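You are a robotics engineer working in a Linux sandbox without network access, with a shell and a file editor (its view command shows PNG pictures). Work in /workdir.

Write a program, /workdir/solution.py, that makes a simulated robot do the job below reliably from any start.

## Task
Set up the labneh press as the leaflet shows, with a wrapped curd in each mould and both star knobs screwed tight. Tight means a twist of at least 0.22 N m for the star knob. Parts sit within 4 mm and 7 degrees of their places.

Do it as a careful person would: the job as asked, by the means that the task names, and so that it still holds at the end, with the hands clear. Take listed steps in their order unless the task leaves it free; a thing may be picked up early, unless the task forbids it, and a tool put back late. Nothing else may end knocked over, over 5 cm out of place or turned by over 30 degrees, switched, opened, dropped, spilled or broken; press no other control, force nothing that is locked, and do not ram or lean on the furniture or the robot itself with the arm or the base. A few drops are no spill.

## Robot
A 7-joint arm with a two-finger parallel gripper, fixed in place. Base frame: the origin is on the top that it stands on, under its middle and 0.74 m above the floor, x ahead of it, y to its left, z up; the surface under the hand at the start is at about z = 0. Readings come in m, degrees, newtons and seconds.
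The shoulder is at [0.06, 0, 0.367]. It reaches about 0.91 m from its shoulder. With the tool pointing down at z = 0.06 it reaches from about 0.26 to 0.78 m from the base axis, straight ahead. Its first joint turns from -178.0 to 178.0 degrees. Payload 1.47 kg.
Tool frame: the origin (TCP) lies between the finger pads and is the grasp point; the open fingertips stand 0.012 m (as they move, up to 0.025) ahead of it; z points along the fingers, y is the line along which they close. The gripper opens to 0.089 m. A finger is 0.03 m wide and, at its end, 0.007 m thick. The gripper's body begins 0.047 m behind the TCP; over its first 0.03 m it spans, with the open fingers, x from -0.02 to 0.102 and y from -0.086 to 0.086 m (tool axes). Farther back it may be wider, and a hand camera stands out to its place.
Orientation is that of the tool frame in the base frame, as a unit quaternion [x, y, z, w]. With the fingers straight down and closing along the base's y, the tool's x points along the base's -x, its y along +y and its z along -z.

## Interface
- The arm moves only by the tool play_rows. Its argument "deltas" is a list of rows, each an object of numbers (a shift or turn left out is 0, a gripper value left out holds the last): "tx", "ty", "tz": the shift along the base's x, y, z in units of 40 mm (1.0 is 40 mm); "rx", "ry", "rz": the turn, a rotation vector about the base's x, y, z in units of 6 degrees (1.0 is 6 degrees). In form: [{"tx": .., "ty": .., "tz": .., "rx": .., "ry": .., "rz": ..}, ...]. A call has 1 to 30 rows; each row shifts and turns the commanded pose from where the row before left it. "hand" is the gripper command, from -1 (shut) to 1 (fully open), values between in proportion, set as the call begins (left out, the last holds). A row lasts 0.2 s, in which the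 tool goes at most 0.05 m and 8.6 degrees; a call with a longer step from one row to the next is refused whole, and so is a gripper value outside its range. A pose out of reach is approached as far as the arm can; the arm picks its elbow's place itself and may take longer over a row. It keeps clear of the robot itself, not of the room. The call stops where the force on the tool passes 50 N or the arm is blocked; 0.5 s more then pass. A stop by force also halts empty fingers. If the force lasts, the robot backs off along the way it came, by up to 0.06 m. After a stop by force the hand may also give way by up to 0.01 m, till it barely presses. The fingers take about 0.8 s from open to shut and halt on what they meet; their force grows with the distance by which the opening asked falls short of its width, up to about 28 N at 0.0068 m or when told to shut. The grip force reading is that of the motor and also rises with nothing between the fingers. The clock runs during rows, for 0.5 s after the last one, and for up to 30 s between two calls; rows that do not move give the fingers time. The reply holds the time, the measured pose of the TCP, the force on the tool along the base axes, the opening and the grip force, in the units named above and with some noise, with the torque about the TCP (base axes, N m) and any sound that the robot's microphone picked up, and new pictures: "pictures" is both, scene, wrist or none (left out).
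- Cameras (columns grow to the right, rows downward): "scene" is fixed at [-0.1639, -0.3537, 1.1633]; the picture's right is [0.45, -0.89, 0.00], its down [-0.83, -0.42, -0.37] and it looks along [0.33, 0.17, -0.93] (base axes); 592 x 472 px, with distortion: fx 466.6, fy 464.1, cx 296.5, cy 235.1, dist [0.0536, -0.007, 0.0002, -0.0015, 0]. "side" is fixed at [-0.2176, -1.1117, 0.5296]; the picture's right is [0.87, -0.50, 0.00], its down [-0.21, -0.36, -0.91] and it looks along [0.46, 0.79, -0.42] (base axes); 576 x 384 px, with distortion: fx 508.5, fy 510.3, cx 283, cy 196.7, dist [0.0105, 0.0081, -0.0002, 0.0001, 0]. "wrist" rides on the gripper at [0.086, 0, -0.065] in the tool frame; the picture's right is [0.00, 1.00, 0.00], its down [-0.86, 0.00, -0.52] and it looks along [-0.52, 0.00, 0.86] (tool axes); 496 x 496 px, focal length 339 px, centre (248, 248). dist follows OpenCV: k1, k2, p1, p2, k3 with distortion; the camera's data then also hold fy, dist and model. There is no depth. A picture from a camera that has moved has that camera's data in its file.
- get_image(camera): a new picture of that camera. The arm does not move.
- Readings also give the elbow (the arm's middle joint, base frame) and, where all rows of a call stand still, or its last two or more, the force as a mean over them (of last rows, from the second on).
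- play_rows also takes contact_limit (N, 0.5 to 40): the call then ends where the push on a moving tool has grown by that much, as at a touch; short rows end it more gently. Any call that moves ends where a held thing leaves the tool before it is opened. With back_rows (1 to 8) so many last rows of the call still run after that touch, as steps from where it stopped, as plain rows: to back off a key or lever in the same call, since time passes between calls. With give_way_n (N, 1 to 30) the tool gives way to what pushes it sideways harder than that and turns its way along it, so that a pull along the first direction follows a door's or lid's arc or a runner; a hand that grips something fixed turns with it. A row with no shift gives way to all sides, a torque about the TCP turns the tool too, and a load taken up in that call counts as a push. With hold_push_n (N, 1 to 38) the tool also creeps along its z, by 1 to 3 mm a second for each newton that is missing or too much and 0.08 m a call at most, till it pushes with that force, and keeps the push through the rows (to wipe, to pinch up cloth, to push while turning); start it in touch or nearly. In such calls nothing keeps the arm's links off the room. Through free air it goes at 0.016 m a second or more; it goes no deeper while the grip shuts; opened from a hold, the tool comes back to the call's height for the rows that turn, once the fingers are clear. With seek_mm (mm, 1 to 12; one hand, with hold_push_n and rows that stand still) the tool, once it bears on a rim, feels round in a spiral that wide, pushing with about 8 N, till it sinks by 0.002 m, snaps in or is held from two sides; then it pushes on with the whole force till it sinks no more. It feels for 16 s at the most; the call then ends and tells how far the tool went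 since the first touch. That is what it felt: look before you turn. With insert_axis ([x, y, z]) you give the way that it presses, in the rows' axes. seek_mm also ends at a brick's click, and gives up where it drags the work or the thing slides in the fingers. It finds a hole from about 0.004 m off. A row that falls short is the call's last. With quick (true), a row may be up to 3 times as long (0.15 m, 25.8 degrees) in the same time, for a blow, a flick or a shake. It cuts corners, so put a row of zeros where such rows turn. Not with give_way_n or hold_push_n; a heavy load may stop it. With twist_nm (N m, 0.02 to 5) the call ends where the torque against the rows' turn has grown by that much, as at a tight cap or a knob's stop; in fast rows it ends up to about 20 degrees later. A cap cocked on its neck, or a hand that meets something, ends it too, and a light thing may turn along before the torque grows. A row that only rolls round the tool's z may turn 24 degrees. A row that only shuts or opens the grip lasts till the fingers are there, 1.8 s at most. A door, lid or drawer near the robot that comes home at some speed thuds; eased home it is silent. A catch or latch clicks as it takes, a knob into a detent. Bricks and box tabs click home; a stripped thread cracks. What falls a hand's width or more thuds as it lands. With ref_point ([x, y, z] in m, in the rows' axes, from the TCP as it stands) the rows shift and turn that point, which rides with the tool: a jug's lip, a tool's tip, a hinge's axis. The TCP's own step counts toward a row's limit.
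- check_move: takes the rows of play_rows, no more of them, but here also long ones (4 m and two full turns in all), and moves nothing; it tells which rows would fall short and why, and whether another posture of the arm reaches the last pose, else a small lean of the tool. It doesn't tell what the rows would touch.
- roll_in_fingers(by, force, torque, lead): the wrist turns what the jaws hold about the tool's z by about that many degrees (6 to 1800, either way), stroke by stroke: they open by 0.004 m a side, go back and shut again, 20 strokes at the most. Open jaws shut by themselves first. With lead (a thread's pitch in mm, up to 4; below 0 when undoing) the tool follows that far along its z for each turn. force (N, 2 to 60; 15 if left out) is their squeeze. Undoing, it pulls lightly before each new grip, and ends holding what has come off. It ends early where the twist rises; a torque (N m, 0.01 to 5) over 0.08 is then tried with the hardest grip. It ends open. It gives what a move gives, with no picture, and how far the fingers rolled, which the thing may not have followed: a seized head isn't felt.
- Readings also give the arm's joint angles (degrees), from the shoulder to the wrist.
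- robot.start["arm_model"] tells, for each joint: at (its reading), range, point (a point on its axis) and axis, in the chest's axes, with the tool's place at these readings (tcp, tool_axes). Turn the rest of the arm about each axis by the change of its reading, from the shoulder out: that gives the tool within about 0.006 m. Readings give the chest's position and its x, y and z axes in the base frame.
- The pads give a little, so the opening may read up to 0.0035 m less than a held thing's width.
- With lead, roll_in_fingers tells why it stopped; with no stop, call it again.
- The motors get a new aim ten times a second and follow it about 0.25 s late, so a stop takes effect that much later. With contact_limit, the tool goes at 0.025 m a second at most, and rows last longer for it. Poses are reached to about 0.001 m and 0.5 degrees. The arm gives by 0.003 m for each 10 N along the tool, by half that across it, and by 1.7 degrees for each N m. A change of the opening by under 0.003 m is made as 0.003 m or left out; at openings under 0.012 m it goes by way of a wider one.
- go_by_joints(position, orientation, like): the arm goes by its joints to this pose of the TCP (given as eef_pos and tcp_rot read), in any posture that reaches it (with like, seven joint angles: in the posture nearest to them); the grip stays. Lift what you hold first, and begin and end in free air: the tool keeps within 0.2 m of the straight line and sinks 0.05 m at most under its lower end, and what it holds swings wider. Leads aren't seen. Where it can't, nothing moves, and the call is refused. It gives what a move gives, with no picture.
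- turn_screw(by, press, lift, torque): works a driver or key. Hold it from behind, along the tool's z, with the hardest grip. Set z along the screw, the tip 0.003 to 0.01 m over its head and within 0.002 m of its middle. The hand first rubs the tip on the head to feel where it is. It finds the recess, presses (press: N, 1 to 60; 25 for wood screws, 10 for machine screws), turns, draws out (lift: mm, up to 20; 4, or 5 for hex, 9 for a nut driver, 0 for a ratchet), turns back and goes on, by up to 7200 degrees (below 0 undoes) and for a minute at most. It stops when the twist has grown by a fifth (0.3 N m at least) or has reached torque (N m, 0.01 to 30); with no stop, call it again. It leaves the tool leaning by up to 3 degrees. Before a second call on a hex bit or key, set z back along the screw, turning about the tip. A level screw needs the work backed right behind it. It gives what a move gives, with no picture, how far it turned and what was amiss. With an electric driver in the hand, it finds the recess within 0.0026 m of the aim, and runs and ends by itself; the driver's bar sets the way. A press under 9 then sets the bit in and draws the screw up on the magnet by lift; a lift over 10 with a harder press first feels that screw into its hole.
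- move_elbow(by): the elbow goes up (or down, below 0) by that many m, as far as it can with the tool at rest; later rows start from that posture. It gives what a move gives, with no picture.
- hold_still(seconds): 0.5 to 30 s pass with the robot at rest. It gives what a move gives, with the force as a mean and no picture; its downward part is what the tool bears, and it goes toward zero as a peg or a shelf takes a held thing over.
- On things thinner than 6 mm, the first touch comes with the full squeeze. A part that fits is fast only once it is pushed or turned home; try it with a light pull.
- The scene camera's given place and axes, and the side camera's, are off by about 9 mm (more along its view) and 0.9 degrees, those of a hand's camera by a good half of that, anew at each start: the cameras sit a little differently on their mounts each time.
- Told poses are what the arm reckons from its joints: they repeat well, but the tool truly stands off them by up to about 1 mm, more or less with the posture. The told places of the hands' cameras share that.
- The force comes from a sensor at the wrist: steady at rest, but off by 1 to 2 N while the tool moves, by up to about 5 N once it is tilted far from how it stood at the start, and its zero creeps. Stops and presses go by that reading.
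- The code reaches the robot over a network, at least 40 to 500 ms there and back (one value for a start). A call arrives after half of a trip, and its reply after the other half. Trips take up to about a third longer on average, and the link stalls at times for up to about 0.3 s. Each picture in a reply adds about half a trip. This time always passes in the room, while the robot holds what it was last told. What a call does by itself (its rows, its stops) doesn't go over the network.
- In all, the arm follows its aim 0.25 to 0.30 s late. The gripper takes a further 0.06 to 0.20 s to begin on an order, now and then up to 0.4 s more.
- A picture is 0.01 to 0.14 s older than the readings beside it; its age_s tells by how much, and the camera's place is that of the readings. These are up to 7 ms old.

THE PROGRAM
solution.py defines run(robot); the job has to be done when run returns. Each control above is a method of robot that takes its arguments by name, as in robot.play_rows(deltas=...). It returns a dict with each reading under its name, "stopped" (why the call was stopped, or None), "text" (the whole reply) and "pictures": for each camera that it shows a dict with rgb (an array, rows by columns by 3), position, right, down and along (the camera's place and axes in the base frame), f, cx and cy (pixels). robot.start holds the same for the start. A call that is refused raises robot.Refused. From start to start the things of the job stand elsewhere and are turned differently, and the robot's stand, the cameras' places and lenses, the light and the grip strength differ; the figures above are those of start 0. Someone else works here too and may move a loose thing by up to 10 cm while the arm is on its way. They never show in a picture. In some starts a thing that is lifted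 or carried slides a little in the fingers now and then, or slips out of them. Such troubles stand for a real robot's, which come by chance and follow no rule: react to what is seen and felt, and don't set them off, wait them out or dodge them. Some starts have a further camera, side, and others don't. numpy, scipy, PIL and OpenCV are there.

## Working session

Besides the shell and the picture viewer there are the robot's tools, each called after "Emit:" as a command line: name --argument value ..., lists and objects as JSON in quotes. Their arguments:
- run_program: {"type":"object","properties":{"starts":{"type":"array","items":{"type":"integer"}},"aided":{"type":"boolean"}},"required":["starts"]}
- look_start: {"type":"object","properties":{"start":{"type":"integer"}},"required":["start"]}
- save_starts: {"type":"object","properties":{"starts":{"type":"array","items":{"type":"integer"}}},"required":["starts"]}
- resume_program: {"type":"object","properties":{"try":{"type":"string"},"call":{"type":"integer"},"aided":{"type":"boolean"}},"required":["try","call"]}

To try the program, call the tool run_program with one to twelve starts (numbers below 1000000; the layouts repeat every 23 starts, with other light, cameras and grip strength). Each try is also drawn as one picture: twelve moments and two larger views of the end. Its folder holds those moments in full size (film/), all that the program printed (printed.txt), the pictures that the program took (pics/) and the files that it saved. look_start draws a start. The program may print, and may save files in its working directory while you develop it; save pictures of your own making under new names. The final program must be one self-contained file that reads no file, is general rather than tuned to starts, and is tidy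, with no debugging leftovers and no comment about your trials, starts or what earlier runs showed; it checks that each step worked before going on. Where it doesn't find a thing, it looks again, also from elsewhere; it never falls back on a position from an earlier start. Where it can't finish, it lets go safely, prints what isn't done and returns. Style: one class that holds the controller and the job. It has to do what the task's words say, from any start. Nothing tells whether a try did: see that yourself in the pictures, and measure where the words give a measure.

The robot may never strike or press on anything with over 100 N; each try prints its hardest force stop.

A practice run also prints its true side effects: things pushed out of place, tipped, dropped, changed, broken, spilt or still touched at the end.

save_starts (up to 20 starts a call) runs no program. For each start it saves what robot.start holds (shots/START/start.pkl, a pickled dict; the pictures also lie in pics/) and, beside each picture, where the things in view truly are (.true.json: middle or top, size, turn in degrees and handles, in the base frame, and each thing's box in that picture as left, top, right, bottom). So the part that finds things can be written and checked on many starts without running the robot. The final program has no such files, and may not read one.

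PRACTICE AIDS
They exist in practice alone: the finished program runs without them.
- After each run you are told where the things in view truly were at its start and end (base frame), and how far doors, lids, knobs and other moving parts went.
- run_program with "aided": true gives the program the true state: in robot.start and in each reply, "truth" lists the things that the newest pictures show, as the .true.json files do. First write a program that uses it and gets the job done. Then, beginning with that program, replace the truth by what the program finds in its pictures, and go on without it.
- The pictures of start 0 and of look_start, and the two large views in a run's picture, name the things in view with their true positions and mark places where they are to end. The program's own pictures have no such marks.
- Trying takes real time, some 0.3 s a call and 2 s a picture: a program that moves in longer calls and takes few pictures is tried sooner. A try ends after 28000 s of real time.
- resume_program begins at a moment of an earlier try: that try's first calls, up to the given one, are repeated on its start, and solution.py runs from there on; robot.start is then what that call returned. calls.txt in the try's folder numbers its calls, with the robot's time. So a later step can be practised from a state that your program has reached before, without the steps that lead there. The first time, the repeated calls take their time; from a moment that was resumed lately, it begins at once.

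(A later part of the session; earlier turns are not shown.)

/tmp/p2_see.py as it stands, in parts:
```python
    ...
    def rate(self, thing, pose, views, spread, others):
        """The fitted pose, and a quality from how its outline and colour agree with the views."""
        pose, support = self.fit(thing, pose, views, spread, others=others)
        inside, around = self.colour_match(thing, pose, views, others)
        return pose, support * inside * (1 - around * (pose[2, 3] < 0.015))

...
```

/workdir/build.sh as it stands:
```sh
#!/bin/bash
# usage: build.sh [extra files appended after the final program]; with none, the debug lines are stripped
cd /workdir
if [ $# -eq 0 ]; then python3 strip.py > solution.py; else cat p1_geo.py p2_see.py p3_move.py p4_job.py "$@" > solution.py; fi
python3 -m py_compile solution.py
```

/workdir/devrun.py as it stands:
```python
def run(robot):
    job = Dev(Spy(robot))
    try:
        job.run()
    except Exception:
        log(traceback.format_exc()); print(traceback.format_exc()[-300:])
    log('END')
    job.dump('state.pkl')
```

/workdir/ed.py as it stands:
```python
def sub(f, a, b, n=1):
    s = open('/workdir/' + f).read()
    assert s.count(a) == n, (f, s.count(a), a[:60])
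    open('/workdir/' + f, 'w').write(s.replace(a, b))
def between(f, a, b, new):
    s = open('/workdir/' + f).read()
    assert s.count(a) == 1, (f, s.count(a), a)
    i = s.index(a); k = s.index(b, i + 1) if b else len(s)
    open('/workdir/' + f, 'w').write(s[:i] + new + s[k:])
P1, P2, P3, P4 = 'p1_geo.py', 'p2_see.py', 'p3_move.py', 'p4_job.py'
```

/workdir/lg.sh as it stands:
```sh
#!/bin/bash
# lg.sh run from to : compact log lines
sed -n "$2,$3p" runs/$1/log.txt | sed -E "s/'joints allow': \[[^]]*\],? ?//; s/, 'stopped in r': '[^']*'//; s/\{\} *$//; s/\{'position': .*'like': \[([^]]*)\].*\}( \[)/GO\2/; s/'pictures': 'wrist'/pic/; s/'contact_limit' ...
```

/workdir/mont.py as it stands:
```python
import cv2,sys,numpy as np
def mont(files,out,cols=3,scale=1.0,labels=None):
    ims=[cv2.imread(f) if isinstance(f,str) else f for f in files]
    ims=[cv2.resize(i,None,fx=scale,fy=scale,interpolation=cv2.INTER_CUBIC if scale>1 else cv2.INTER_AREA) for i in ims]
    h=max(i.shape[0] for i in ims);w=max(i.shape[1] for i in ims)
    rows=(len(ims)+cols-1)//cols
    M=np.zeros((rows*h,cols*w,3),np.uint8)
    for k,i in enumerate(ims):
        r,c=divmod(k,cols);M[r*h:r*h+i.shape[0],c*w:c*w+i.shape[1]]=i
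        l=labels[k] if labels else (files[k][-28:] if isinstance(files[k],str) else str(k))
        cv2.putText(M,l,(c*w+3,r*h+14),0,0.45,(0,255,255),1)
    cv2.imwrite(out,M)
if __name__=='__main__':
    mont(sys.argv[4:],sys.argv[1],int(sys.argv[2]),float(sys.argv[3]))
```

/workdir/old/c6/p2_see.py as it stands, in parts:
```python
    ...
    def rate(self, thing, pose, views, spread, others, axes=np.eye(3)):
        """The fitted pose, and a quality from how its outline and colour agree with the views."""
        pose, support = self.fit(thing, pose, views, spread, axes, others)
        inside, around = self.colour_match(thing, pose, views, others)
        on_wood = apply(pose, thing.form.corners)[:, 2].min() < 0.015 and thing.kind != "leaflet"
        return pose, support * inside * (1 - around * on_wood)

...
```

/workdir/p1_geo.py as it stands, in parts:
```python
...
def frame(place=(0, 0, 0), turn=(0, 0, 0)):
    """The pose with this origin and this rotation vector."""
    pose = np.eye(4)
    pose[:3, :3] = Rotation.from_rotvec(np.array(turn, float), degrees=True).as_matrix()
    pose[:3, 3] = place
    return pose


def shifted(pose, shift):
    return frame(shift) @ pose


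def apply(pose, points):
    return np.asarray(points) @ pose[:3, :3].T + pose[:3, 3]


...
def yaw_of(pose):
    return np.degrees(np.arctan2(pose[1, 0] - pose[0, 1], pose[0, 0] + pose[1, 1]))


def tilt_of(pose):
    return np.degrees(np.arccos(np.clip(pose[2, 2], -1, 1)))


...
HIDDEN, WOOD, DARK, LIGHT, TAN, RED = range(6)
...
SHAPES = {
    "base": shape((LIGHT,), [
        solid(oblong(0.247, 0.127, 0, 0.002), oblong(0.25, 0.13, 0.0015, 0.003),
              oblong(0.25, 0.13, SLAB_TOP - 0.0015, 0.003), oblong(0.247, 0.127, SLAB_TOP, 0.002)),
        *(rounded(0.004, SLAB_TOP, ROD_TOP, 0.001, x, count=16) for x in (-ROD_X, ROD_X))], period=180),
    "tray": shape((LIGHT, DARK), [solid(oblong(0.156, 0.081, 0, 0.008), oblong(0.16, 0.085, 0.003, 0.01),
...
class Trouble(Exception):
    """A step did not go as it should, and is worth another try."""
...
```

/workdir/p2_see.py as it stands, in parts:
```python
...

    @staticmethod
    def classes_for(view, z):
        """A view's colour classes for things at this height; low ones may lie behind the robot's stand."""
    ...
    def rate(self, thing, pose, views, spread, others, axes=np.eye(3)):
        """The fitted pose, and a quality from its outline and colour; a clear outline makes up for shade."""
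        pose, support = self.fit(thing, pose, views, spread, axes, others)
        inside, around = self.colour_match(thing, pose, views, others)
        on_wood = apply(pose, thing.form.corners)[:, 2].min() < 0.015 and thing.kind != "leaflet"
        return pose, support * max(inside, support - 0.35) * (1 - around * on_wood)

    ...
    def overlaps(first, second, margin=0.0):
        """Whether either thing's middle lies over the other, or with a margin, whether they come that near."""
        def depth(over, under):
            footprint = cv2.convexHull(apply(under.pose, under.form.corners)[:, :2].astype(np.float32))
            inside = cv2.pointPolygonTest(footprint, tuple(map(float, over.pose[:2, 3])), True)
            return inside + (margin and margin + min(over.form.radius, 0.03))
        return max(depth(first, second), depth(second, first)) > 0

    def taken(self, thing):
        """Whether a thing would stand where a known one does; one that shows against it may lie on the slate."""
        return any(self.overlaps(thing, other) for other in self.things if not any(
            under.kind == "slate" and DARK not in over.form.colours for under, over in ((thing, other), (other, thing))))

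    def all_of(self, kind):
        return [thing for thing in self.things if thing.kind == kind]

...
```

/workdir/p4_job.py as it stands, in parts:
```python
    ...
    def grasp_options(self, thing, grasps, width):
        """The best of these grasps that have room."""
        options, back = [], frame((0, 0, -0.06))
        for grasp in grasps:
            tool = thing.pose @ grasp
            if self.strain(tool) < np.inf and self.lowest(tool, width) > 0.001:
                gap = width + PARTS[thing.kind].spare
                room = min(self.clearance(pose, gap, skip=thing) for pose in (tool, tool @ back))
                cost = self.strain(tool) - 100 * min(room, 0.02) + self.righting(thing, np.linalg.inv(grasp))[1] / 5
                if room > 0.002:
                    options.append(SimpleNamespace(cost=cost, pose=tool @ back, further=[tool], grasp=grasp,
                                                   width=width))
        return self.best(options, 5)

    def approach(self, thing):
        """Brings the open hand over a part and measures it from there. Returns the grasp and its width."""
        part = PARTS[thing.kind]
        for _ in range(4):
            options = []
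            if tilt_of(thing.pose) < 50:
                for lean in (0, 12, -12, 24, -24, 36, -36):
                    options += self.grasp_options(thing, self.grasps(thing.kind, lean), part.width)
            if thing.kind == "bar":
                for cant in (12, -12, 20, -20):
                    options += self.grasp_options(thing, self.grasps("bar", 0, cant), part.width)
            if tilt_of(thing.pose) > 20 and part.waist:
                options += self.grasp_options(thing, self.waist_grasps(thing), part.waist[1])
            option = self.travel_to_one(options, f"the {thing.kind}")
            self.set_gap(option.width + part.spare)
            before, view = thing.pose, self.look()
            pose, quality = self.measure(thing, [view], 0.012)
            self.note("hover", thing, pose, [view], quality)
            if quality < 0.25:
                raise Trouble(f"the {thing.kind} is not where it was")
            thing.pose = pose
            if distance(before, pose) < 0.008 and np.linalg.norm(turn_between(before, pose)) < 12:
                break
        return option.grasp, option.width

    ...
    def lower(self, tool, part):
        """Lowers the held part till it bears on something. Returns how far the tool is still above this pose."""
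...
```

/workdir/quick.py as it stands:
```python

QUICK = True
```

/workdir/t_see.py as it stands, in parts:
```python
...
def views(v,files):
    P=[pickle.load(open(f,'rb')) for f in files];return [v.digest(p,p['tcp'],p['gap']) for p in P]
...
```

```bash
cd /workdir && cat > /tmp/e3.py <<'E'
import sys; sys.path.insert(0,'/workdir')
from ed import *
sub(P2, "return pose, support * max(inside, support - 0.35) * (1 - around * on_wood)", "return pose, support * inside * (1 - around * on_wood)")
sub(P2, '''        """The fitted pose, and a quality from its outline and colour; a clear outline makes up for shade."""''', '''        """The fitted pose, and a quality from how its outline and colour agree with the views."""''')
sub(P4, '''            if quality < 0.25:
                raise Trouble(f"the {thing.kind} is not where it was")''', '''            if quality < (0.1 if thing.troubles else 0.25):
                raise Trouble(f"the {thing.kind} is not where it was")''')
between(P2, "    def taken(self, thing):", "    def all_of(", '''    def taken(self, thing):
        """Whether a thing would stand where a known one does; all but dark things may lie on the slate."""
        pairs = [sorted((thing, other), key=lambda one: one.kind == "slate") for other in self.things]
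        return any(self.overlaps(upper, lower) for upper, lower in pairs
                   if lower.kind != "slate" or DARK in upper.form.colours)

''')
E
python3 /tmp/e3.py; grep -n "propped\|def overlaps" p2_see.py; grep -n "slate" p4_job.py
```

```text
318:        propped = any(self.overlaps(thing, other, 0.003) for other in self.things if other is not thing)
319:        if tilt_of(pose) < (3.5 if propped else 15):
322:        return shifted(pose, (0, 0, -low * (low < 0.004 or not propped and low < 0.02))), quality
343:    def overlaps(first, second, margin=0.0):
179:        if thing.unsure or any(self.overlaps(thing, slate, 0.01) for slate in self.all_of("slate")):
```

```bash
cd /workdir && cat > /tmp/e4.py <<'E'
import sys; sys.path.insert(0,'/workdir')
from ed import *
between(P2, "        propped = any(self.overlaps", "    @staticmethod\n    def reverse", '''        props = [other.kind for other in self.things if other is not thing and self.overlaps(thing, other, 0.003)]
        if tilt_of(pose) < (3.5 if props else 15):
            pose = frame((pose @ middle)[:3, 3], (0, 0, yaw_of(pose))) @ np.linalg.inv(middle)
        low = apply(pose, form.corners)[:, 2].min()
        above = low - SHAPES["slate"].height * ("slate" in props and low > 0.004)
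        return shifted(pose, (0, 0, -above * (above < (0.004 if props else 0.02)))), quality

''')
sub(P4, "                if room > 0.002:\n", "                if room > 0.0015:\n")
E
python3 /tmp/e4.py; ./build.sh quick.py dev.py devrun.py
```

```text
(no output)
```

Emit:
run_program --starts '[39,35,56,49,54,59,64,44]' --aided true

```text
start 39: the program ran to its end; ended at 1832 s after 779 calls; force stops 0; side effects: none; picture: runs/027_start39/film.png
truly, at the start (base frame, m): press base middle [0.107, -0.191, 0.072], turned 2.0 degrees; whey tray middle [0.263, -0.009, 0.01], turned 179.0 degrees; press bar middle [0.309, 0.263, 0.009], turned -90.0 degrees; cheese mould middle [0.22, 0.506, 0.028], turned 167.0 degrees; wrapped curd middle [0.358, -0.469, 0.02], turned 44.0 degrees; wooden plunger middle [0.477, -0.083, 0.017], turned 51.0 degrees; thrust collar middle [0.382, -0.169, 0.005], turned 56.0 degrees; cheese mould middle [0.093, 0.262, 0.028], turned -95.0 degrees; wrapped curd middle [0.239, -0.307, 0.02], turned -16.0 degrees; wooden plunger middle [0.389, 0.134, 0.017], turned 142.0 degrees; thrust collar middle [0.241, -0.41, 0.005], turned -19.0 degrees; star knob middle [0.454, -0.194, 0.011], turned 37.0 degrees; star knob middle [0.499, -0.324, 0.011], turned -95.0 degrees; press leaflet middle [0.569, 0.364, 0.133], turned -92.0 degrees
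truly, at the end (base frame, m): press base middle [0.107, -0.19, 0.072], turned 2.0 degrees; whey tray middle [0.108, -0.191, 0.034], turned 2.0 degrees; press bar middle [0.106, -0.19, 0.116], turned -178.0 degrees; cheese mould middle [0.07, -0.193, 0.056], turned 49.0 degrees; wrapped curd middle [0.146, -0.187, 0.052], turned 59.0 degrees; wooden plunger middle [0.146, -0.189, 0.089], turned 8.0 degrees; thrust collar middle [0.207, -0.186, 0.129], turned 28.0 degrees; cheese mould middle [0.146, -0.189, 0.056], turned 131.0 degrees; wrapped curd middle [0.071, -0.193, 0.052], turned -53.0 degrees; wooden plunger middle [0.07, -0.193, 0.089], turned 39.0 degrees; thrust collar middle [0.007, -0.194, 0.13], turned -57.0 degrees; star knob middle [0.207, -0.187, 0.145], turned 43.0 degrees; star knob middle [0.007, -0.194, 0.146], turned -11.0 degrees; slate board middle [0.35, -0.315, 0.004], turned -90.0 degrees

start 35: the program ran to its end; ended at 1053 s after 555 calls; force stops 0; side effects: none; picture: runs/027_start35/film.png
truly, at the start (base frame, m): press base middle [0.088, -0.424, 0.072], turned 114.0 degrees; whey tray middle [0.324, -0.296, 0.01], turned 160.0 degrees; press bar middle [0.203, -0.017, 0.009], turned -82.0 degrees; cheese mould middle [0.339, 0.346, 0.028], turned -126.0 degrees; wrapped curd middle [0.246, -0.436, 0.028], turned 16.0 degrees; wooden plunger middle [0.423, -0.065, 0.017], turned 94.0 degrees; thrust collar middle [0.308, -0.663, 0.005], turned -169.0 degrees; cheese mould middle [0.219, 0.166, 0.028], turned 85.0 degrees; wrapped curd middle [0.359, -0.547, 0.024], turned -85.0 degrees; wooden plunger middle [0.388, 0.127, 0.017], turned 153.0 degrees; thrust collar middle [0.508, -0.569,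 0.005], turned 66.0 degrees; star knob middle [0.251, -0.682, 0.011], turned 180.0 degrees; star knob middle [0.415, -0.43, 0.011], turned -138.0 degrees; slate board middle [0.287, -0.501, 0.004], turned -79.0 degrees
truly, at the end (base frame, m): press base middle [0.088, -0.424, 0.072], turned 114.0 degrees; whey tray middle [0.088, -0.424, 0.034], turned 114.0 degrees; press bar middle [0.087, -0.423, 0.115], turned 114.0 degrees; cheese mould middle [0.104, -0.459, 0.056], turned 80.0 degrees; wrapped curd middle [0.104, -0.459, 0.052], turned -3.0 degrees; wooden plunger middle [0.072, -0.389, 0.089], turned 23.0 degrees; thrust collar middle [0.047, -0.332, 0.129], turned 99.0 degrees; cheese mould middle [0.072, -0.39, 0.056], turned -25.0 degrees; wrapped curd middle [0.07, -0.39, 0.052], turned -71.0 degrees; wooden plunger middle [0.104, -0.459, 0.089], turned 42.0 degrees; thrust collar middle [0.128, -0.515, 0.129], turned 28.0 degrees; star knob middle [0.251, -0.682, 0.011], turned 180.0 degrees; star knob middle [0.293, -0.467, 0.019], turned 81.0 degrees; press leaflet middle [0.565, 0.198, 0.133], turned -89.0 degrees
Stopped because a knob is not to be seen. Not done: knob, tightening the knobs

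start 56: the program ran to its end; ended at 686 s after 380 calls; force stops 0; side effects: none; picture: runs/027_start56/film.png
truly, at the start (base frame, m): press base middle [0.115, -0.225, 0.072], turned 13.0 degrees; whey tray middle [0.24, -0.013, 0.01], turned -128.0 degrees; press bar middle [0.187, 0.225, 0.009], turned -177.0 degrees; cheese mould middle [0.163, 0.347, 0.028], turned 135.0 degrees; wrapped curd middle [0.491, -0.462, 0.02], turned 168.0 degrees; wooden plunger middle [0.345, 0.132, 0.017], turned -56.0 degrees; thrust collar middle [0.326, -0.427, 0.005], turned -162.0 degrees; cheese mould middle [0.378, 0.453, 0.028], turned 41.0 degrees; wrapped curd middle [0.463, -0.109, 0.02], turned -168.0 degrees; wooden plunger middle [0.4, 0.317, 0.017], turned 62.0 degrees; thrust collar middle [0.358, -0.181, 0.005], turned 92.0 degrees; star knob middle [0.142, -0.38, 0.011], turned 83.0 degrees; star knob middle [0.259, -0.468, 0.011], turned -101.0 degrees; press leaflet middle [0.557, 0.35, 0.133], turned -88.0 degrees
truly, at the end (base frame, m): press base middle [0.115, -0.225, 0.072], turned 13.0 degrees; whey tray middle [0.115, -0.224, 0.034], turned -167.0 degrees; press bar middle [0.187, 0.225, 0.009], turned -177.0 degrees; cheese mould middle [0.078, -0.233, 0.056], turned -59.0 degrees; wrapped curd middle [0.075, -0.233, 0.053], turned 121.0 degrees; wooden plunger middle [0.345, 0.132, 0.017], turned -56.0 degrees; thrust collar middle [0.326, -0.427, 0.005], turned -162.0 degrees; cheese mould middle [0.151, -0.215, 0.056], turned -52.0 degrees; wrapped curd middle [0.487, -0.181, 0.02], turned -166.0 degrees; wooden plunger middle [0.4, 0.317, 0.017], turned 62.0 degrees; thrust collar middle [0.358, -0.181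, 0.005], turned 92.0 degrees; star knob middle [0.142, -0.38, 0.011], turned 83.0 degrees; star knob middle [0.259, -0.468, 0.011], turned -101.0 degrees; press leaflet middle [0.557, 0.35, 0.133], turned -88.0 degrees
Stopped because a curd is not to be seen. Not done: curd, plunger, bar, collar, knob, tightening the knobs

start 49: the program ran to its end; ended at 1871 s after 823 calls; force stops 0; side effects: none; picture: runs/027_start49/film.png
truly, at the start (base frame, m): press base middle [0.231, 0.098, 0.072], turned -68.0 degrees; whey tray middle [0.509, 0.025, 0.01], turned -56.0 degrees; press bar middle [0.618, 0.433, 0.009], turned 38.0 degrees; cheese mould middle [0.756, 0.311, 0.028], turned -26.0 degrees; wrapped curd middle [0.419, -0.282, 0.02], turned -102.0 degrees; wooden plunger middle [0.584, 0.216, 0.017], turned -45.0 degrees; thrust collar middle [0.412, -0.18, 0.005], turned -128.0 degrees; cheese mould middle [0.477, 0.23, 0.028], turned 115.0 degrees; wrapped curd middle [0.242, -0.236, 0.025], turned 47.0 degrees; wooden plunger middle [0.702, 0.179, 0.017], turned -56.0 degrees; thrust collar middle [0.357, -0.249, 0.005], turned -72.0 degrees; star knob middle [0.45, -0.104, 0.011], turned 26.0 degrees; star knob middle [0.007, -0.194, 0.011], turned -91.0 degrees
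truly, at the end (base frame, m): press base middle [0.23, 0.098, 0.072], turned -67.0 degrees; whey tray middle [0.23, 0.098, 0.034], turned 113.0 degrees; press bar middle [0.23, 0.099, 0.115], turned 113.0 degrees; cheese mould middle [0.244, 0.064, 0.056], turned 26.0 degrees; wrapped curd middle [0.218, 0.131, 0.052], turned -3.0 degrees; wooden plunger middle [0.216, 0.133, 0.089], turned -38.0 degrees; thrust collar middle [0.191, 0.191, 0.129], turned -58.0 degrees; cheese mould middle [0.216, 0.133, 0.056], turned 155.0 degrees; wrapped curd middle [0.243, 0.063, 0.052], turned 95.0 degrees; wooden plunger middle [0.244, 0.064, 0.089], turned -53.0 degrees; thrust collar middle [0.268, 0.006, 0.129], turned -19.0 degrees; star knob middle [0.268, 0.006, 0.145], turned -177.0 degrees; star knob middle [0.191, 0.19, 0.145], turned -112.0 degrees; slate board middle [0.213, -0.178, 0.004], turned -126.0 degrees

start 54: the program ran to its end; ended at 1002 s after 440 calls; force stops 0; side effects: none; picture: runs/027_start54/film.png
truly, at the start (base frame, m): press base middle [0.171, -0.251, 0.072], turned 2.0 degrees; whey tray middle [0.398, -0.093, 0.01], turned -89.0 degrees; press bar middle [0.313, 0.108, 0.009], turned -88.0 degrees; cheese mould middle [0.224, 0.374, 0.028], turned 134.0 degrees; wrapped curd middle [0.329, -0.578, 0.02], turned -27.0 degrees; wooden plunger middle [0.26, -0.116, 0.017], turned 68.0 degrees; thrust collar middle [0.105, -0.55, 0.005], turned 146.0 degrees; cheese mould middle [0.171, 0.245, 0.028], turned -125.0 degrees; wrapped curd middle [0.35, -0.24, 0.02], turned -8.0 degrees; wooden plunger middle [0.209, 0.082, 0.017], turned -72.0 degrees; thrust collar middle [0.464, -0.449, 0.005], turned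 -71.0 degrees; star knob middle [0.179, -0.456, 0.011], turned 111.0 degrees; star knob middle [0.266, -0.395, 0.011], turned -11.0 degrees; slate board middle [0.35, -0.415, 0.004], turned -90.0 degrees
truly, at the end (base frame, m): press base middle [0.171, -0.251, 0.072], turned 2.0 degrees; whey tray middle [0.171, -0.251, 0.034], turned 2.0 degrees; press bar middle [0.17, -0.251, 0.115], turned -178.0 degrees; cheese mould middle [0.134, -0.253, 0.056], turned 46.0 degrees; wrapped curd middle [0.134, -0.253, 0.052], turned -24.0 degrees; wooden plunger middle [0.135, -0.253, 0.089], turned 25.0 degrees; thrust collar middle [0.07, -0.253, 0.129], turned 147.0 degrees; cheese mould middle [0.209, -0.251, 0.056], turned 147.0 degrees; wrapped curd middle [0.21, -0.252, 0.052], turned -36.0 degrees; wooden plunger middle [0.209, -0.251, 0.089], turned 110.0 degrees; thrust collar middle [0.27, -0.248, 0.129], turned -68.0 degrees; star knob middle [0.071, -0.253, 0.152], turned 122.0 degrees; star knob middle [0.271, -0.248, 0.151], turned -73.0 degrees; slate board middle [0.35, -0.415, 0.004], turned -90.0 degrees

start 59: the program ran to its end; ended at 801 s after 399 calls; force stops 0; side effects: none; picture: runs/027_start59/film.png
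truly, at the start (base frame, m): press base middle [0.151, -0.272, 0.072], turned -28.0 degrees; whey tray middle [0.481, -0.159, 0.01], turned 176.0 degrees; press bar middle [0.216, 0.185, 0.009], turned -68.0 degrees; cheese mould middle [0.253, 0.373, 0.028], turned 124.0 degrees; wrapped curd middle [0.321, -0.519, 0.02], turned 54.0 degrees; wooden plunger middle [0.335, -0.05, 0.017], turned -34.0 degrees; thrust collar middle [0.385, -0.606, 0.005], turned -7.0 degrees; cheese mould middle [0.363, 0.088, 0.028], turned -109.0 degrees; wrapped curd middle [0.446, -0.386, 0.028], turned -47.0 degrees; wooden plunger middle [0.452, -0.018, 0.017], turned 171.0 degrees; thrust collar middle [0.325, -0.399, 0.005], turned -132.0 degrees; star knob middle [0.322, -0.653, 0.011], turned -58.0 degrees; star knob middle [0.097, -0.531, 0.011], turned -41.0 degrees; slate board middle [0.433, -0.313, 0.004], turned -67.0 degrees
truly, at the end (base frame, m): press base middle [0.154, -0.278, 0.072], turned -26.0 degrees; whey tray middle [0.154, -0.278, 0.034], turned 154.0 degrees; press bar middle [0.155, -0.279, 0.115], turned -26.0 degrees; cheese mould middle [0.121, -0.261, 0.056], turned 8.0 degrees; wrapped curd middle [0.188, -0.294, 0.052], turned 42.0 degrees; wooden plunger middle [0.188, -0.295, 0.089], turned -90.0 degrees; thrust collar middle [0.065, -0.235, 0.129], turned -32.0 degrees; cheese mould middle [0.188, -0.294, 0.056], turned 165.0 degrees; wrapped curd middle [0.121, -0.259, 0.052], turned -73.0 degrees; wooden plunger middle [0.121, -0.261, 0.089], turned 112.0 degrees; thrust collar middle [0.244, -0.322, 0.129], turned -130.0 degrees; star knob middle [0.065, -0.234, 0.152], turned -132.0 degrees; star knob middle [0.244, -0.322, 0.151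], turned -26.0 degrees

start 64: the program ran to its end; ended at 907 s after 406 calls; force stops 0; side effects: none; picture: runs/027_start64/film.png
truly, at the start (base frame, m): press base middle [0.102, -0.393, 0.072], turned 73.0 degrees; whey tray middle [0.315, -0.162, 0.01], turned 117.0 degrees; press bar middle [0.299, 0.088, 0.009], turned -93.0 degrees; cheese mould middle [0.382, 0.137, 0.028], turned -130.0 degrees; wrapped curd middle [0.247, -0.491, 0.02], turned 166.0 degrees; wooden plunger middle [0.486, -0.145, 0.017], turned -81.0 degrees; thrust collar middle [0.268, -0.419, 0.005], turned -131.0 degrees; cheese mould middle [0.223, 0.147, 0.028], turned -97.0 degrees; wrapped curd middle [0.256, -0.318, 0.02], turned -68.0 degrees; wooden plunger middle [0.156, 0.249, 0.017], turned -91.0 degrees; thrust collar middle [0.234, -0.755, 0.005], turned 27.0 degrees; star knob middle [0.221, -0.618, 0.011], turned -170.0 degrees; star knob middle [0.392, -0.708, 0.011], turned 29.0 degrees; press leaflet middle [0.55, 0.146, 0.133], turned -87.0 degrees
truly, at the end (base frame, m): press base middle [0.102, -0.393, 0.072], turned 73.0 degrees; whey tray middle [0.103, -0.393, 0.034], turned 72.0 degrees; press bar middle [0.102, -0.394, 0.115], turned 73.0 degrees; cheese mould middle [0.09, -0.43, 0.056], turned 122.0 degrees; wrapped curd middle [0.089, -0.43, 0.052], turned 146.0 degrees; wooden plunger middle [0.09, -0.43, 0.089], turned 172.0 degrees; cheese mould middle [0.114, -0.358, 0.056], turned 156.0 degrees; wrapped curd middle [0.115, -0.358, 0.052], turned -88.0 degrees; wooden plunger middle [0.114, -0.358, 0.089], turned 132.0 degrees; thrust collar middle [0.132, -0.298, 0.129], turned 32.0 degrees; star knob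 middle [0.073, -0.489, 0.152], turned -175.0 degrees; star knob middle [0.132, -0.298, 0.151], turned 17.0 degrees; slate board middle [0.35, -0.515, 0.004], turned -90.0 degrees

start 44: the program ran to its end; ended at 461 s after 242 calls; force stops 0; side effects: none; picture: runs/027_start44/film.png
truly, at the start (base frame, m): press base middle [0.075, -0.336, 0.072], turned -3.0 degrees; whey tray middle [0.381, -0.329, 0.01], turned 0.0 degrees; press bar middle [0.305, 0.076, 0.009], turned -86.0 degrees; cheese mould middle [0.305, 0.278, 0.028], turned -53.0 degrees; wrapped curd middle [0.229, -0.166, 0.02], turned -170.0 degrees; wooden plunger middle [0.335, -0.098, 0.017], turned -25.0 degrees; thrust collar middle [0.457, -0.601, 0.005], turned 132.0 degrees; cheese mould middle [0.167, 0.009, 0.028], turned -81.0 degrees; wrapped curd middle [0.335, -0.733, 0.02], turned 13.0 degrees; wooden plunger middle [0.406, 0.164, 0.017], turned 93.0 degrees; thrust collar middle [0.247, -0.455, 0.005], turned 95.0 degrees; star knob middle [0.411, -0.737, 0.011], turned 97.0 degrees; star knob middle [0.091, -0.532, 0.011], turned 122.0 degrees; slate board middle [0.35, -0.515, 0.004], turned -90.0 degrees
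truly, at the end (base frame, m): press base middle [0.075, -0.336, 0.072], turned -3.0 degrees; whey tray middle [0.076, -0.336, 0.034], turned -3.0 degrees; press bar middle [0.305, 0.076, 0.009], turned -86.0 degrees; cheese mould middle [0.025, -0.354, 0.067], turned -119.0 degrees; wrapped curd middle [0.229, -0.166, 0.02], turned -170.0 degrees; wooden plunger middle [0.335, -0.098, 0.017], turned -25.0 degrees; thrust collar middle [0.457, -0.601, 0.005], turned 132.0 degrees; cheese mould middle [0.167, 0.009, 0.028], turned -81.0 degrees; wrapped curd middle [0.335, -0.733, 0.02], turned 13.0 degrees; wooden plunger middle [0.406, 0.164, 0.017], turned 93.0 degrees; thrust collar middle [0.247, -0.455, 0.005], turned 95.0 degrees; star knob middle [0.411, -0.737, 0.011], turned 97.0 degrees; star knob middle [0.091, -0.532, 0.011], turned 122.0 degrees; press leaflet middle [0.565, 0.137, 0.133], turned -93.0 degrees
Stopped because a mould is not to be seen. Not done: mould, curd, plunger, bar, collar, knob, tightening the knobs
```

```bash
cd /workdir
for s in 39 35 56 49 54 59 64 44; do echo "--- $s"; grep 'TROUBLE\|calibrated\|  seek' runs/027_start$s/log.txt | cut -c1-100; done;  a=$(grep -n 'TROUBLE' runs/027_start56/log.txt | head -1| cut -d: -f1); ./lg.sh 027_start56 $((a-6)) 3000 150 | grep -v '^view\|pic}\|check row\|#' | head -50
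```

```text
--- 39
calibrated 8 0.83
TROUBLE the curd has slipped from the fingers
--- 35
calibrated 8 0.88
TROUBLE the curd has slipped from the fingers
TROUBLE the knob has slipped from the fingers
--- 56
calibrated 8 0.84
TROUBLE the mould does not sit in its place
   seek [-0.81  1.57 -1.15]
TROUBLE the curd does not sit in its place
TROUBLE the curd is not where it was
TROUBLE the curd is out of reach
--- 49
calibrated 8 0.87
TROUBLE the plunger is not in the fingers
TROUBLE the plunger has slipped from the fingers
--- 54
calibrated 8 0.86
TROUBLE the curd is not in the fingers
--- 59
calibrated 8 0.89
TROUBLE the plunger is not where it was
--- 64
calibrated 8 0.86
--- 44
calibrated 8 0.9
TROUBLE the mould has slipped from the fingers
placed2 mould [ 0.0781 -0.2296 0.0282] yaw 163.0 tilt 0.0 q 0.48 err [ 0.1 2.4 -3.8] true tilt 5 yaw -61.0
TROUBLE the mould does not sit in its place
 truth [([0.078 -0.232 0.06] 5) ([0.378 0.453 0.028] 0)] tool [ 0.0811 -0.2828 0.2081]
press base [ 0.1145 -0.2246 0. ] yaw 13.5 tilt 0.0 q 0.71 err [-0.5 0.4 0.5] true tilt 0 yaw 13.0
candidate mould [ 0.0773 -0.2342 0.0282] yaw 163.0 tilt 0.0 q 1.00 err [-0.7 -2.2 -3.8] true tilt 5 yaw -61.0
study mould [ 0.0781 -0.2339 0.0321] yaw 163.4 tilt 4.3 q 0.75 err [-0.3 0.2 0.1] true tilt 5 yaw -61.0
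==== install mould state 161
hover mould [0.377 0.453 0. ] yaw -0.0 tilt 0.0 q 0.93 err [-1. -0. 0.] true tilt 0 yaw 41.0
 centre 0.1 [-0. -0. 0.] 0.87
held mould [0.3763 0.4527 0. ] yaw 0.0 tilt 0.5 q 0.91 err [-0.5 0.6 0. ] true tilt 0 yaw 41.0
 bias [ 0.15 -0.03 0.27] [-0. -0.31 0.06]
 supports 0.87 0.86 0.86
held mould [ 0.1515 -0.2176 0.0661] yaw -92.0 tilt 0.3 q 0.86 err [-0.6 0.4 0.1] true tilt 0 yaw -51.0
 slide [ 0.03 -0.01 -0.06] [-0. -0.01 0.05]
host tray [ 0.115 -0.2245 0.0239] yaw 12.2 tilt 0.0 q 0.60 err [-1. 1.5 -4.1] true tilt 5 yaw -168.0
 host change [ 0.64 1.17 -0.31] 0.6
 contact [ 0.29 -0.33 5.95]
 stepped [0.69 0.07 4.35] 11.3
 seek [-0.81 1.57 -1.15]
placed mould [ 0.1514 -0.2145 0.0279] yaw -92.8 tilt 0.0 q 0.72 err [ 0.4 0.5 -0.1] true tilt 0 yaw -52.0
 placed change [-0.73 1.94 0. ]
==== install curd state 192
hover curd [ 0.4912 -0.4613 -0. ] yaw 0.0 tilt 0.0 q 0.65 err [ 0.2 0.7 -0. ] true tilt 0 yaw 168.0
held curd [ 0.4909 -0.4608 -0.0007] yaw 0.2 tilt 0.9 q 0.86 err [-0.3 1.4 -0.7] true tilt 0 yaw 169.0
 bias [-0.63 -0.12 1.2 ] [-0. 1.18 -0. ]
 supports 0.75 0.85 0.85
held curd [ 0.0774 -0.2309 0.1075] yaw -46.8 tilt 4.3 q 0.85 err [0.2 0.5 0.4] true tilt 4 yaw 122.0
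 slide [-0.03 0.13 0.09] [ 0. 0.44 -0.01]
host mould [ 0.0783 -0.2349 0.032 ] yaw 163.4 tilt 4.3 q 0.38 err [-1. -0.8 3.9] true tilt 0 yaw -58.0
 host change [ 0.22 -0.99 -0.15] 0.38
 contact [ 0.3 -0.16 0.68]
 stepped [ 0.3 -0.16 0.68] 0.4
placed curd [ 0.0754 -0.2373 0.0361] yaw -46.6 tilt 4.3 q 0.65 err [ 0.1 -2.9 3.1] true tilt 0 yaw 121.0
 placed change [-2.66 -3.77 -0. ]
placed2 curd [ 0.0733 -0.237 0.0361] yaw -46.6 tilt 4.3 q 0.39 err [-2. -2.5 3.1] true tilt 0 yaw 121.0
TROUBLE the curd does not sit in its place
 truth [([0.075 -0.233 0.053] 0) ([0.463 -0.109 0.02] 0)] tool [ 0.0803 -0.2786 0.2002]
press base [ 0.1149 -0.2241 0. ] yaw 13.6 tilt 0.0 q 0.73 err [-0.1 0.9 0.5] true tilt 0 yaw 13.0
candidate curd [ 0.0785 -0.233 0.0361] yaw -46.6 tilt 4.3 q 1.00 err [3.2 1.4 3.1] true tilt 0 yaw 121.0
study curd [ 0.0704 -0.228 0.0317] yaw -47.7 tilt 14.9 q 0.63 err [-0.5 1.8 -2. ] true tilt 0 yaw 121.0
hover curd [ 0.4659 -0.1064 -0. ] yaw 0.0 tilt 0.0 q 0.00 err [-21.1 74.6 -0. ] true tilt 0 yaw -166.0
TROUBLE the curd is not where it was
 truth [([0.075 -0.233 0.053] 0) ([0.487 -0.181 0.02] 0)] tool [ 0.463 -0.1074 0.1076]
candidate curd [ 0.487 -0.18 -0. ] yaw -0.0 tilt 0.0 q 0.77 err [-0. 1. -0.] true tilt 0 yaw -166.0
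study curd [ 0.4868 -0.1798 0. ] yaw -0.0 tilt 0.0 q 0.80 err [-0.2 1.2 0. ] true tilt 0 yaw -166.0
TROUBLE the curd is out of reach
 truth [([0.075 -0.233 0.053] 0) ([0.487 -0.181 0.02] 0)] tool [ 0.5185 -0.1472 0.1854]
candidate curd [-0.1196 -0.061 0. ] yaw 0.0 tilt 0.0 q 0.00 err [-194.6 172. -33. ] true tilt 0 yaw 121.0
candidate curd [-0.1296 -0.416 0. ] yaw 0.0 tilt 0.0 q 0.00 err [-204.6 -183. -33. ] true tilt 0 yaw 121.0
candidate curd [-0.132 0.288 0. ] yaw 0.0 tilt 0.0 q 0.00 err [-207. 521. -33.] true tilt 0 yaw 121.0
```

```bash
cd /workdir && a=$(grep -n 'TROUBLE' runs/027_start44/log.txt | head -1| cut -d: -f1); ./lg.sh 027_start44 $((a-12)) $((a+12)) 190 | grep -v '^view\|pic}\|check row'; ./lg.sh 027_start44 $((a)) 3000 150 | grep -v '^view\|pic}\|check row\|#' | head -30; python3 mont.py /tmp/m.png 3 1 $(ls runs/027_start44/rec*.jpg | tail -1) $(ls runs/027_start35/rec*.jpg | tail -1) $(ls runs/027_start56/rec*.jpg | tail -1)
```

```text
 #91 t174 play4 [0.3043 0.2778 0.1067] F [-0.1 -0.5 -0.1] g 0.078 0.1 q [46 10 2 150 -2 21 5] 
 #92 t178 play14 {cl: 6} [0.3046 0.2774 0.0519] F [-0.3 -0.2 -0.4] g 0.078 0.0 q [47 21 1 148 -4 11 6] 
 #93 t180 play1 {hand -1.0} [0.3045 0.2774 0.0522] F [-0.2 -0.2 0.0] g 0.0572 28.1 q [46 21 2 148 -3 11 6] 
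 centre -0.36 [-0. 0. 0.] 0.83
held mould [0.3046 0.2775 0.0011] yaw -0.0 tilt 0.1 q 0.91 err [ 0.6 -0.5 1.1] true tilt 0 yaw -53.0
 bias [ 0.45 -0. -0.75] [-0. 0.14 0.01]
 #95 t184 play13 {cl: 8} [0.3043 0.2774 0.0965] F [-0.1 -0.3 -0.7] g 0.0572 27.3 q [45 12 4 150 -2 19 5] 
 #97 t193 play28 [0.219 -0.3025 0.2267] F [0.1 -0.2 -0.6] g 0.0568 27.1 q [-14 -24 -48 151 -24 48 -16] 
 #98 t196 play13 [0.0381 -0.3338 0.1191] F [-0.1 0.1 -0.7] g 0.0568 27.3 q [6 -12 -105 155 -29 24 -24] 
 #100 t199 play11 [0.039 -0.3031 0.1909] F [-0.6 -0.2 -0.3] g 0.0 2.4 q [-19 -69 -75 154 -68 77 26] {'stopped': 'stopped in row 5: the held thing left the tool; the commanded pose is '}
TROUBLE the mould has slipped from the fingers
 truth [([0.026 -0.354 0.067] 57) ([0.167 0.009 0.028] 0)] tool [ 0.039 -0.3031 0.1909]
 #102 t200 play4 [0.0391 -0.3032 0.1906] F [-0.2 -0.2 -0.4] g 0.0 20.4 q [-18 -69 -75 154 -67 77 26] 
 #103 t202 play1 {hand 0.57} [0.0391 -0.3031 0.1906] F [-0.3 -0.2 -0.3] g 0.0696 0.0 q [-18 -69 -75 154 -68 77 26] 
 #104 t205 play12 {cl: 12} [0.0389 -0.3034 0.2304] F [-0.1 -0.2 -0.3] g 0.0696 0.0 q [-20 -68 -67 152 -60 81 24] 
 #105 t206 play1 {hand 1.0} [0.0389 -0.3034 0.2303] F [-0.1 -0.1 -0.4] g 0.0888 0.1 q [-20 -68 -67 152 -60 81 24] 
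 #107 t208 play7 [0.0414 -0.2691 0.2699] F [-0.1 -0.5 -0.4] g 0.0888 0.1 q [-26 -73 -56 155 -52 88 47] 
 #109 t212 go_b0 GO [0.0414 -0.2717 0.2794] F [-0.1 0.1 -0.5] g 0.0888 0.0 q [-92 -38 -2 158 -2 60 1] 
 #110 t213 play2 [0.0414 -0.2718 0.2795] F [-0.2 -0.1 -0.6] g 0.0888 0.1 q [-92 -38 -2 158 -2 60 1] 
 #114 t217 play14 [-0.0636 -0.3301 0.2444] F [0.0 -0.1 -0.4] g 0.0888 0.1 q [-109 -16 -2 148 0 48 54] 
TROUBLE the mould has slipped from the fingers
 truth [([0.026 -0.354 0.067] 57) ([0.167 0.009 0.028] 0)] tool [ 0.039 -0.3031 0.1909]
candidate mould [ 0.1474 -0.0604 -0. ] yaw 0.0 tilt 0.0 q 0.06 err [-19.6 -69.4 -0. ] true tilt 0 yaw -81.0
study mould [ 0.1495 -0.0465 0. ] yaw 0.0 tilt 0.0 q 0.04 err [-17.5 -55.5 -0. ] true tilt 0 yaw -81.0
candidate mould [ 0.1477 -0.0598 -0. ] yaw 0.0 tilt 0.0 q 0.05 err [-19.3 -68.8 -0. ] true tilt 0 yaw -81.0
study mould [ 0.1493 -0.0461 0. ] yaw 0.0 tilt 0.0 q 0.04 err [-17.7 -55.1 0. ] true tilt 0 yaw -81.0
candidate mould [ 0.1464 -0.065 0. ] yaw -0.0 tilt 0.0 q 0.02 err [-20.6 -74. 0. ] true tilt 0 yaw -81.0
candidate mould [-0.1118 -0.1446 -0. ] yaw 0.0 tilt 0.0 q 0.07 err [-136.8 209.4 -39. ] true tilt 57 yaw -119.0
study mould [-0.0812 -0.132 0.0364] yaw 7.6 tilt 98.0 q 0.02 err [-133.8 224.4 -34.5] true tilt 57 yaw -119.0
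END
```

View /tmp/m.png

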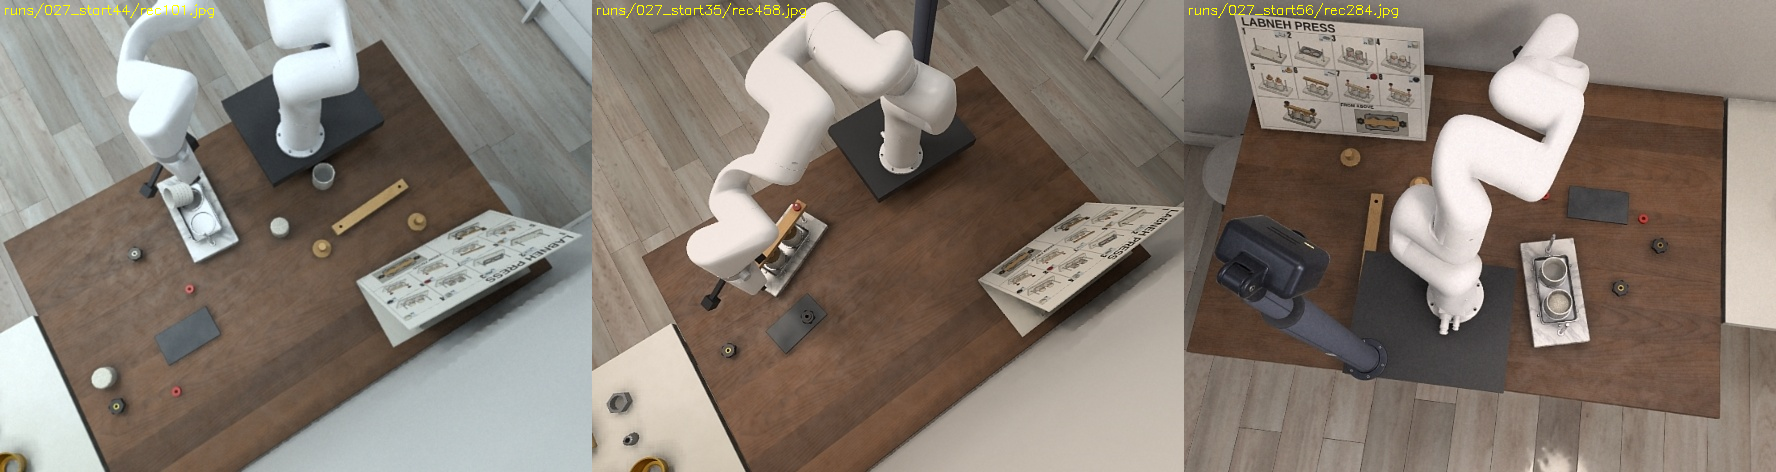

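```bash
cd /workdir && a=$(grep -n '==== install tray' runs/027_start56/log.txt | head -1| cut -d: -f1); b=$(grep -n 'TROUBLE' runs/027_start56/log.txt | head -1| cut -d: -f1); ./lg.sh 027_start56 $a $b 170 | grep -v '^view\|pic}\|check row' | grep -v 'go_b0\|play2 ' | tail -62
```

```text
 #70 t137 play1 {hand -1.0} [0.2725 -0.0386 0.0358] F [-0.7 -0.6 1.8] g 0.0027 23.5 q [-19 17 15 175 22 -12 -78] 
 centre 0.83 [0. 0.14 0.08] 0.81
held tray [ 0.241 -0.013 -0.0004] yaw 52.2 tilt 0.1 q 0.82 err [-0. 0. -0.4] true tilt 0 yaw -128.0
 bias [-0.23 0.82 0.44] [-0. 0.17 0.01]
 #72 t142 play13 {cl: 8} [0.2727 -0.0383 0.081] F [-0.1 0.0 -1.3] g 0.0027 23.4 q [6 -3 -22 178 -16 5 -52] 
 #74 t148 play21 [0.1234 -0.2638 0.0923] F [0.2 -0.1 -1.4] g 0.0032 23.0 q [-4 0 -73 169 0 12 -90] 
 supports 0.2 0.27 0.5
held tray [ 0.1146 -0.2228 0.0465] yaw 14.0 tilt 0.4 q 0.52 err [-0.3 1.2 -3.5] true tilt 4 yaw -167.0
 slide [-0.28 -0.33 10.32] [ 0. -0.24 -0.76]
 #77 t151 play4 [0.123 -0.2657 0.1017] F [0.2 0.2 -1.6] g 0.0032 23.5 q [-6 -8 -79 167 -29 16 -70] 
 supports 0.54 0.57 0.57
held tray [ 0.1144 -0.2243 0.0553] yaw 13.8 tilt 0.5 q 0.57 err [-0.5 1.7 -3.7] true tilt 4 yaw -167.0
 slide [-0.18 -0.26 0.4 ] [-0. -0.33 -0.25]
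host base [ 0.1153 -0.2245 0. ] yaw 13.5 tilt 0.0 q 0.96 err [0.3 0.5 0.5] true tilt 0 yaw 13.0
 host change [ 0.41 -0.74 0.03] 0.96
 #79 t154 play4 [0.1231 -0.2649 0.087] F [0.3 0.0 -1.6] g 0.0032 23.3 q [28 -7 -114 167 -31 12 -69] 
 #80 t156 play4 [0.1231 -0.2658 0.0859] F [0.0 -0.1 -1.5] g 0.0032 23.2 q [32 -7 -118 167 -33 12 -67] 
 #81 t157 play4 [0.1244 -0.2656 0.0858] F [0.3 0.0 -1.7] g 0.0032 23.6 q [32 -8 -118 166 -32 12 -67] 
 #82 t159 play11 {cl: 5} [0.123 -0.2659 0.0701] F [0.1 -0.1 -1.5] g 0.0032 23.4 q [48 -13 -138 164 -50 11 -54] {'stopped': 'stopped in row 7: the force on the tool change
 contact [-0.47 -0.38 0.03]
 stepped [-0.47 -0.38 0.03] 0.2
 #83 t160 play1 {hand -0.65} [0.1241 -0.2655 0.07] F [0.1 0.2 -0.4] g 0.0148 0.0 q [49 -13 -139 164 -52 10 -52] 
 #84 t162 play6 [0.1241 -0.2655 0.1121] F [-0.1 0.0 -0.1] g 0.0148 0.1 q [-18 -12 -68 167 -32 20 -68] 
placed tray [ 0.1153 -0.2257 0.024 ] yaw 12.7 tilt 0.0 q 0.61 err [ 0.3 0.3 -4. ] true tilt 5 yaw -168.0
 placed change [ 0.07 -1.24 -0. ]
==== install mould state 85
 #87 t170 play16 [0.1226 -0.2634 0.2708] F [0.0 0.2 -0.2] g 0.0148 0.0 q [-49 -41 -26 158 -19 62 16] 
 #91 t177 play25 [0.1355 0.2598 0.2706] F [0.3 -0.1 -0.3] g 0.0148 0.1 q [48 -41 25 159 18 61 -15] 
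 #95 t182 play9 [0.1616 0.346 0.1109] F [0.2 0.0 -0.2] g 0.0148 0.0 q [69 8 4 152 -1 21 -1] 
 #96 t184 play1 {hand 0.75} [0.1616 0.3462 0.1109] F [-0.1 0.0 -0.1] g 0.0775 0.0 q [69 8 4 152 -1 21 -1] 
hover mould [0.1622 0.3471 0. ] yaw -0.0 tilt 0.0 q 0.97 err [-0.8 0.1 0. ] true tilt 0 yaw 135.0
 #98 t186 play4 [0.1627 0.3478 0.1071] F [0.1 0.1 -0.4] g 0.0775 0.0 q [69 9 4 151 -2 20 0] 
 #99 t190 play15 {cl: 6} [0.1621 0.3468 0.0518] F [0.3 0.2 -0.2] g 0.0775 0.1 q [71 20 2 150 -5 10 2] 
 #100 t192 play1 {hand -1.0} [0.1624 0.3464 0.0519] F [-0.1 0.3 -0.1] g 0.0576 25.6 q [71 20 2 150 -5 10 3] 
 centre 0.15 [0. 0. 0.] 0.75
held mould [ 0.163 0.3472 -0.0001] yaw 0.1 tilt 0.4 q 0.85 err [-0.2 0.2 -0.1] true tilt 0 yaw 135.0
 bias [0.54 0.06 0.24] [0. 0.32 0.02]
 #102 t196 play13 {cl: 8} [0.1623 0.3464 0.0972] F [0.3 -0.2 -0.8] g 0.0576 25.6 q [70 11 4 151 -3 19 1] 
 #104 t206 play28 [0.2644 -0.1815 0.2267] F [0.3 0.0 -0.6] g 0.0576 25.3 q [-9 -37 -34 163 -26 52 46] 
 #105 t210 play15 [0.0789 -0.2331 0.119] F [0.0 -0.1 -0.4] g 0.0576 25.9 q [-22 -64 -86 169 -81 65 88] 
 supports 0.81 0.86 0.86
held mould [ 0.0785 -0.2333 0.0673] yaw 162.8 tilt 0.4 q 0.86 err [0.4 0.5 1.3] true tilt 0 yaw -62.0
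 slide [-0.06 0.04 -0.15] [-0. -0.12 0.02]
host tray [ 0.1151 -0.2255 0.0242] yaw 13.0 tilt 0.0 q 0.48 err [ 0.1 0.5 -3.8] true tilt 5 yaw -168.0
 host change [-0.28 0.19 0.16] 0.48
 #107 t213 play4 [0.0784 -0.234 0.1015] F [0.2 0.2 -0.5] g 0.0576 25.7 q [-19 -62 -92 168 -86 62 90] 
 #108 t214 play4 [0.0784 -0.2336 0.102] F [0.2 0.2 -0.8] g 0.0576 26.0 q [-20 -62 -92 169 -86 62 89] 
 #109 t217 play14 {cl: 5} [0.0786 -0.2345 0.0856] F [0.4 0.4 0.6] g 0.0576 25.5 q [-16 -62 -98 168 -91 61 92] {'stopped': 'stopped in row 8: the force on the tool changed
 contact [ 0.22 -0.93 5.61]
 #110 t218 play4 [0.0783 -0.2328 0.0838] F [-0.2 0.5 2.0] g 0.0576 25.8 q [-16 -62 -98 167 -91 61 91] 
 #111 t220 play4 [0.0786 -0.2338 0.0834] F [-1.2 1.3 6.6] g 0.0576 25.9 q [-15 -62 -98 167 -91 61 92] 
 stepped [ 0.22 -0.23 3.41] 7.4
 #112 t221 play1 {hand 0.57} [0.0786 -0.2337 0.0834] F [0.0 0.1 -0.1] g 0.0695 0.1 q [-16 -62 -98 167 -91 61 92] 
 #113 t223 play6 [0.0785 -0.2335 0.1289] F [0.3 0.4 -0.2] g 0.0695 0.0 q [-24 -64 -83 169 -78 66 87] 
placed mould [ 0.0802 -0.2292 0.0282] yaw 163.0 tilt 0.0 q 0.49 err [ 2.2 2.8 -3.8] true tilt 5 yaw -61.0
 placed change [2.16 4.88 0. ]
 #116 t227 play10 [0.0809 -0.2687 0.2703] F [0.2 0.3 -0.3] g 0.0695 0.1 q [-17 -73 -56 154 -53 88 48] 
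 #121 t234 play14 [0.0542 -0.2437 0.2151] F [0.3 0.2 0.1] g 0.0695 0.1 q [-27 -78 -64 163 -62 86 114] 
 #124 t241 play24 [0.102 -0.2419 0.2156] F [0.4 0.0 -0.2] g 0.0695 0.1 q [-7 -96 -66 162 -69 103 -8] 
 #127 t246 play15 [0.081 -0.2828 0.2081] F [0.3 0.2 0.1] g 0.0695 0.1 q [-2 -80 -73 148 -62 96 53] 
placed2 mould [ 0.0781 -0.2296 0.0282] yaw 163.0 tilt 0.0 q 0.48 err [ 0.1 2.4 -3.8] true tilt 5 yaw -61.0
TROUBLE the mould does not sit in its place
```

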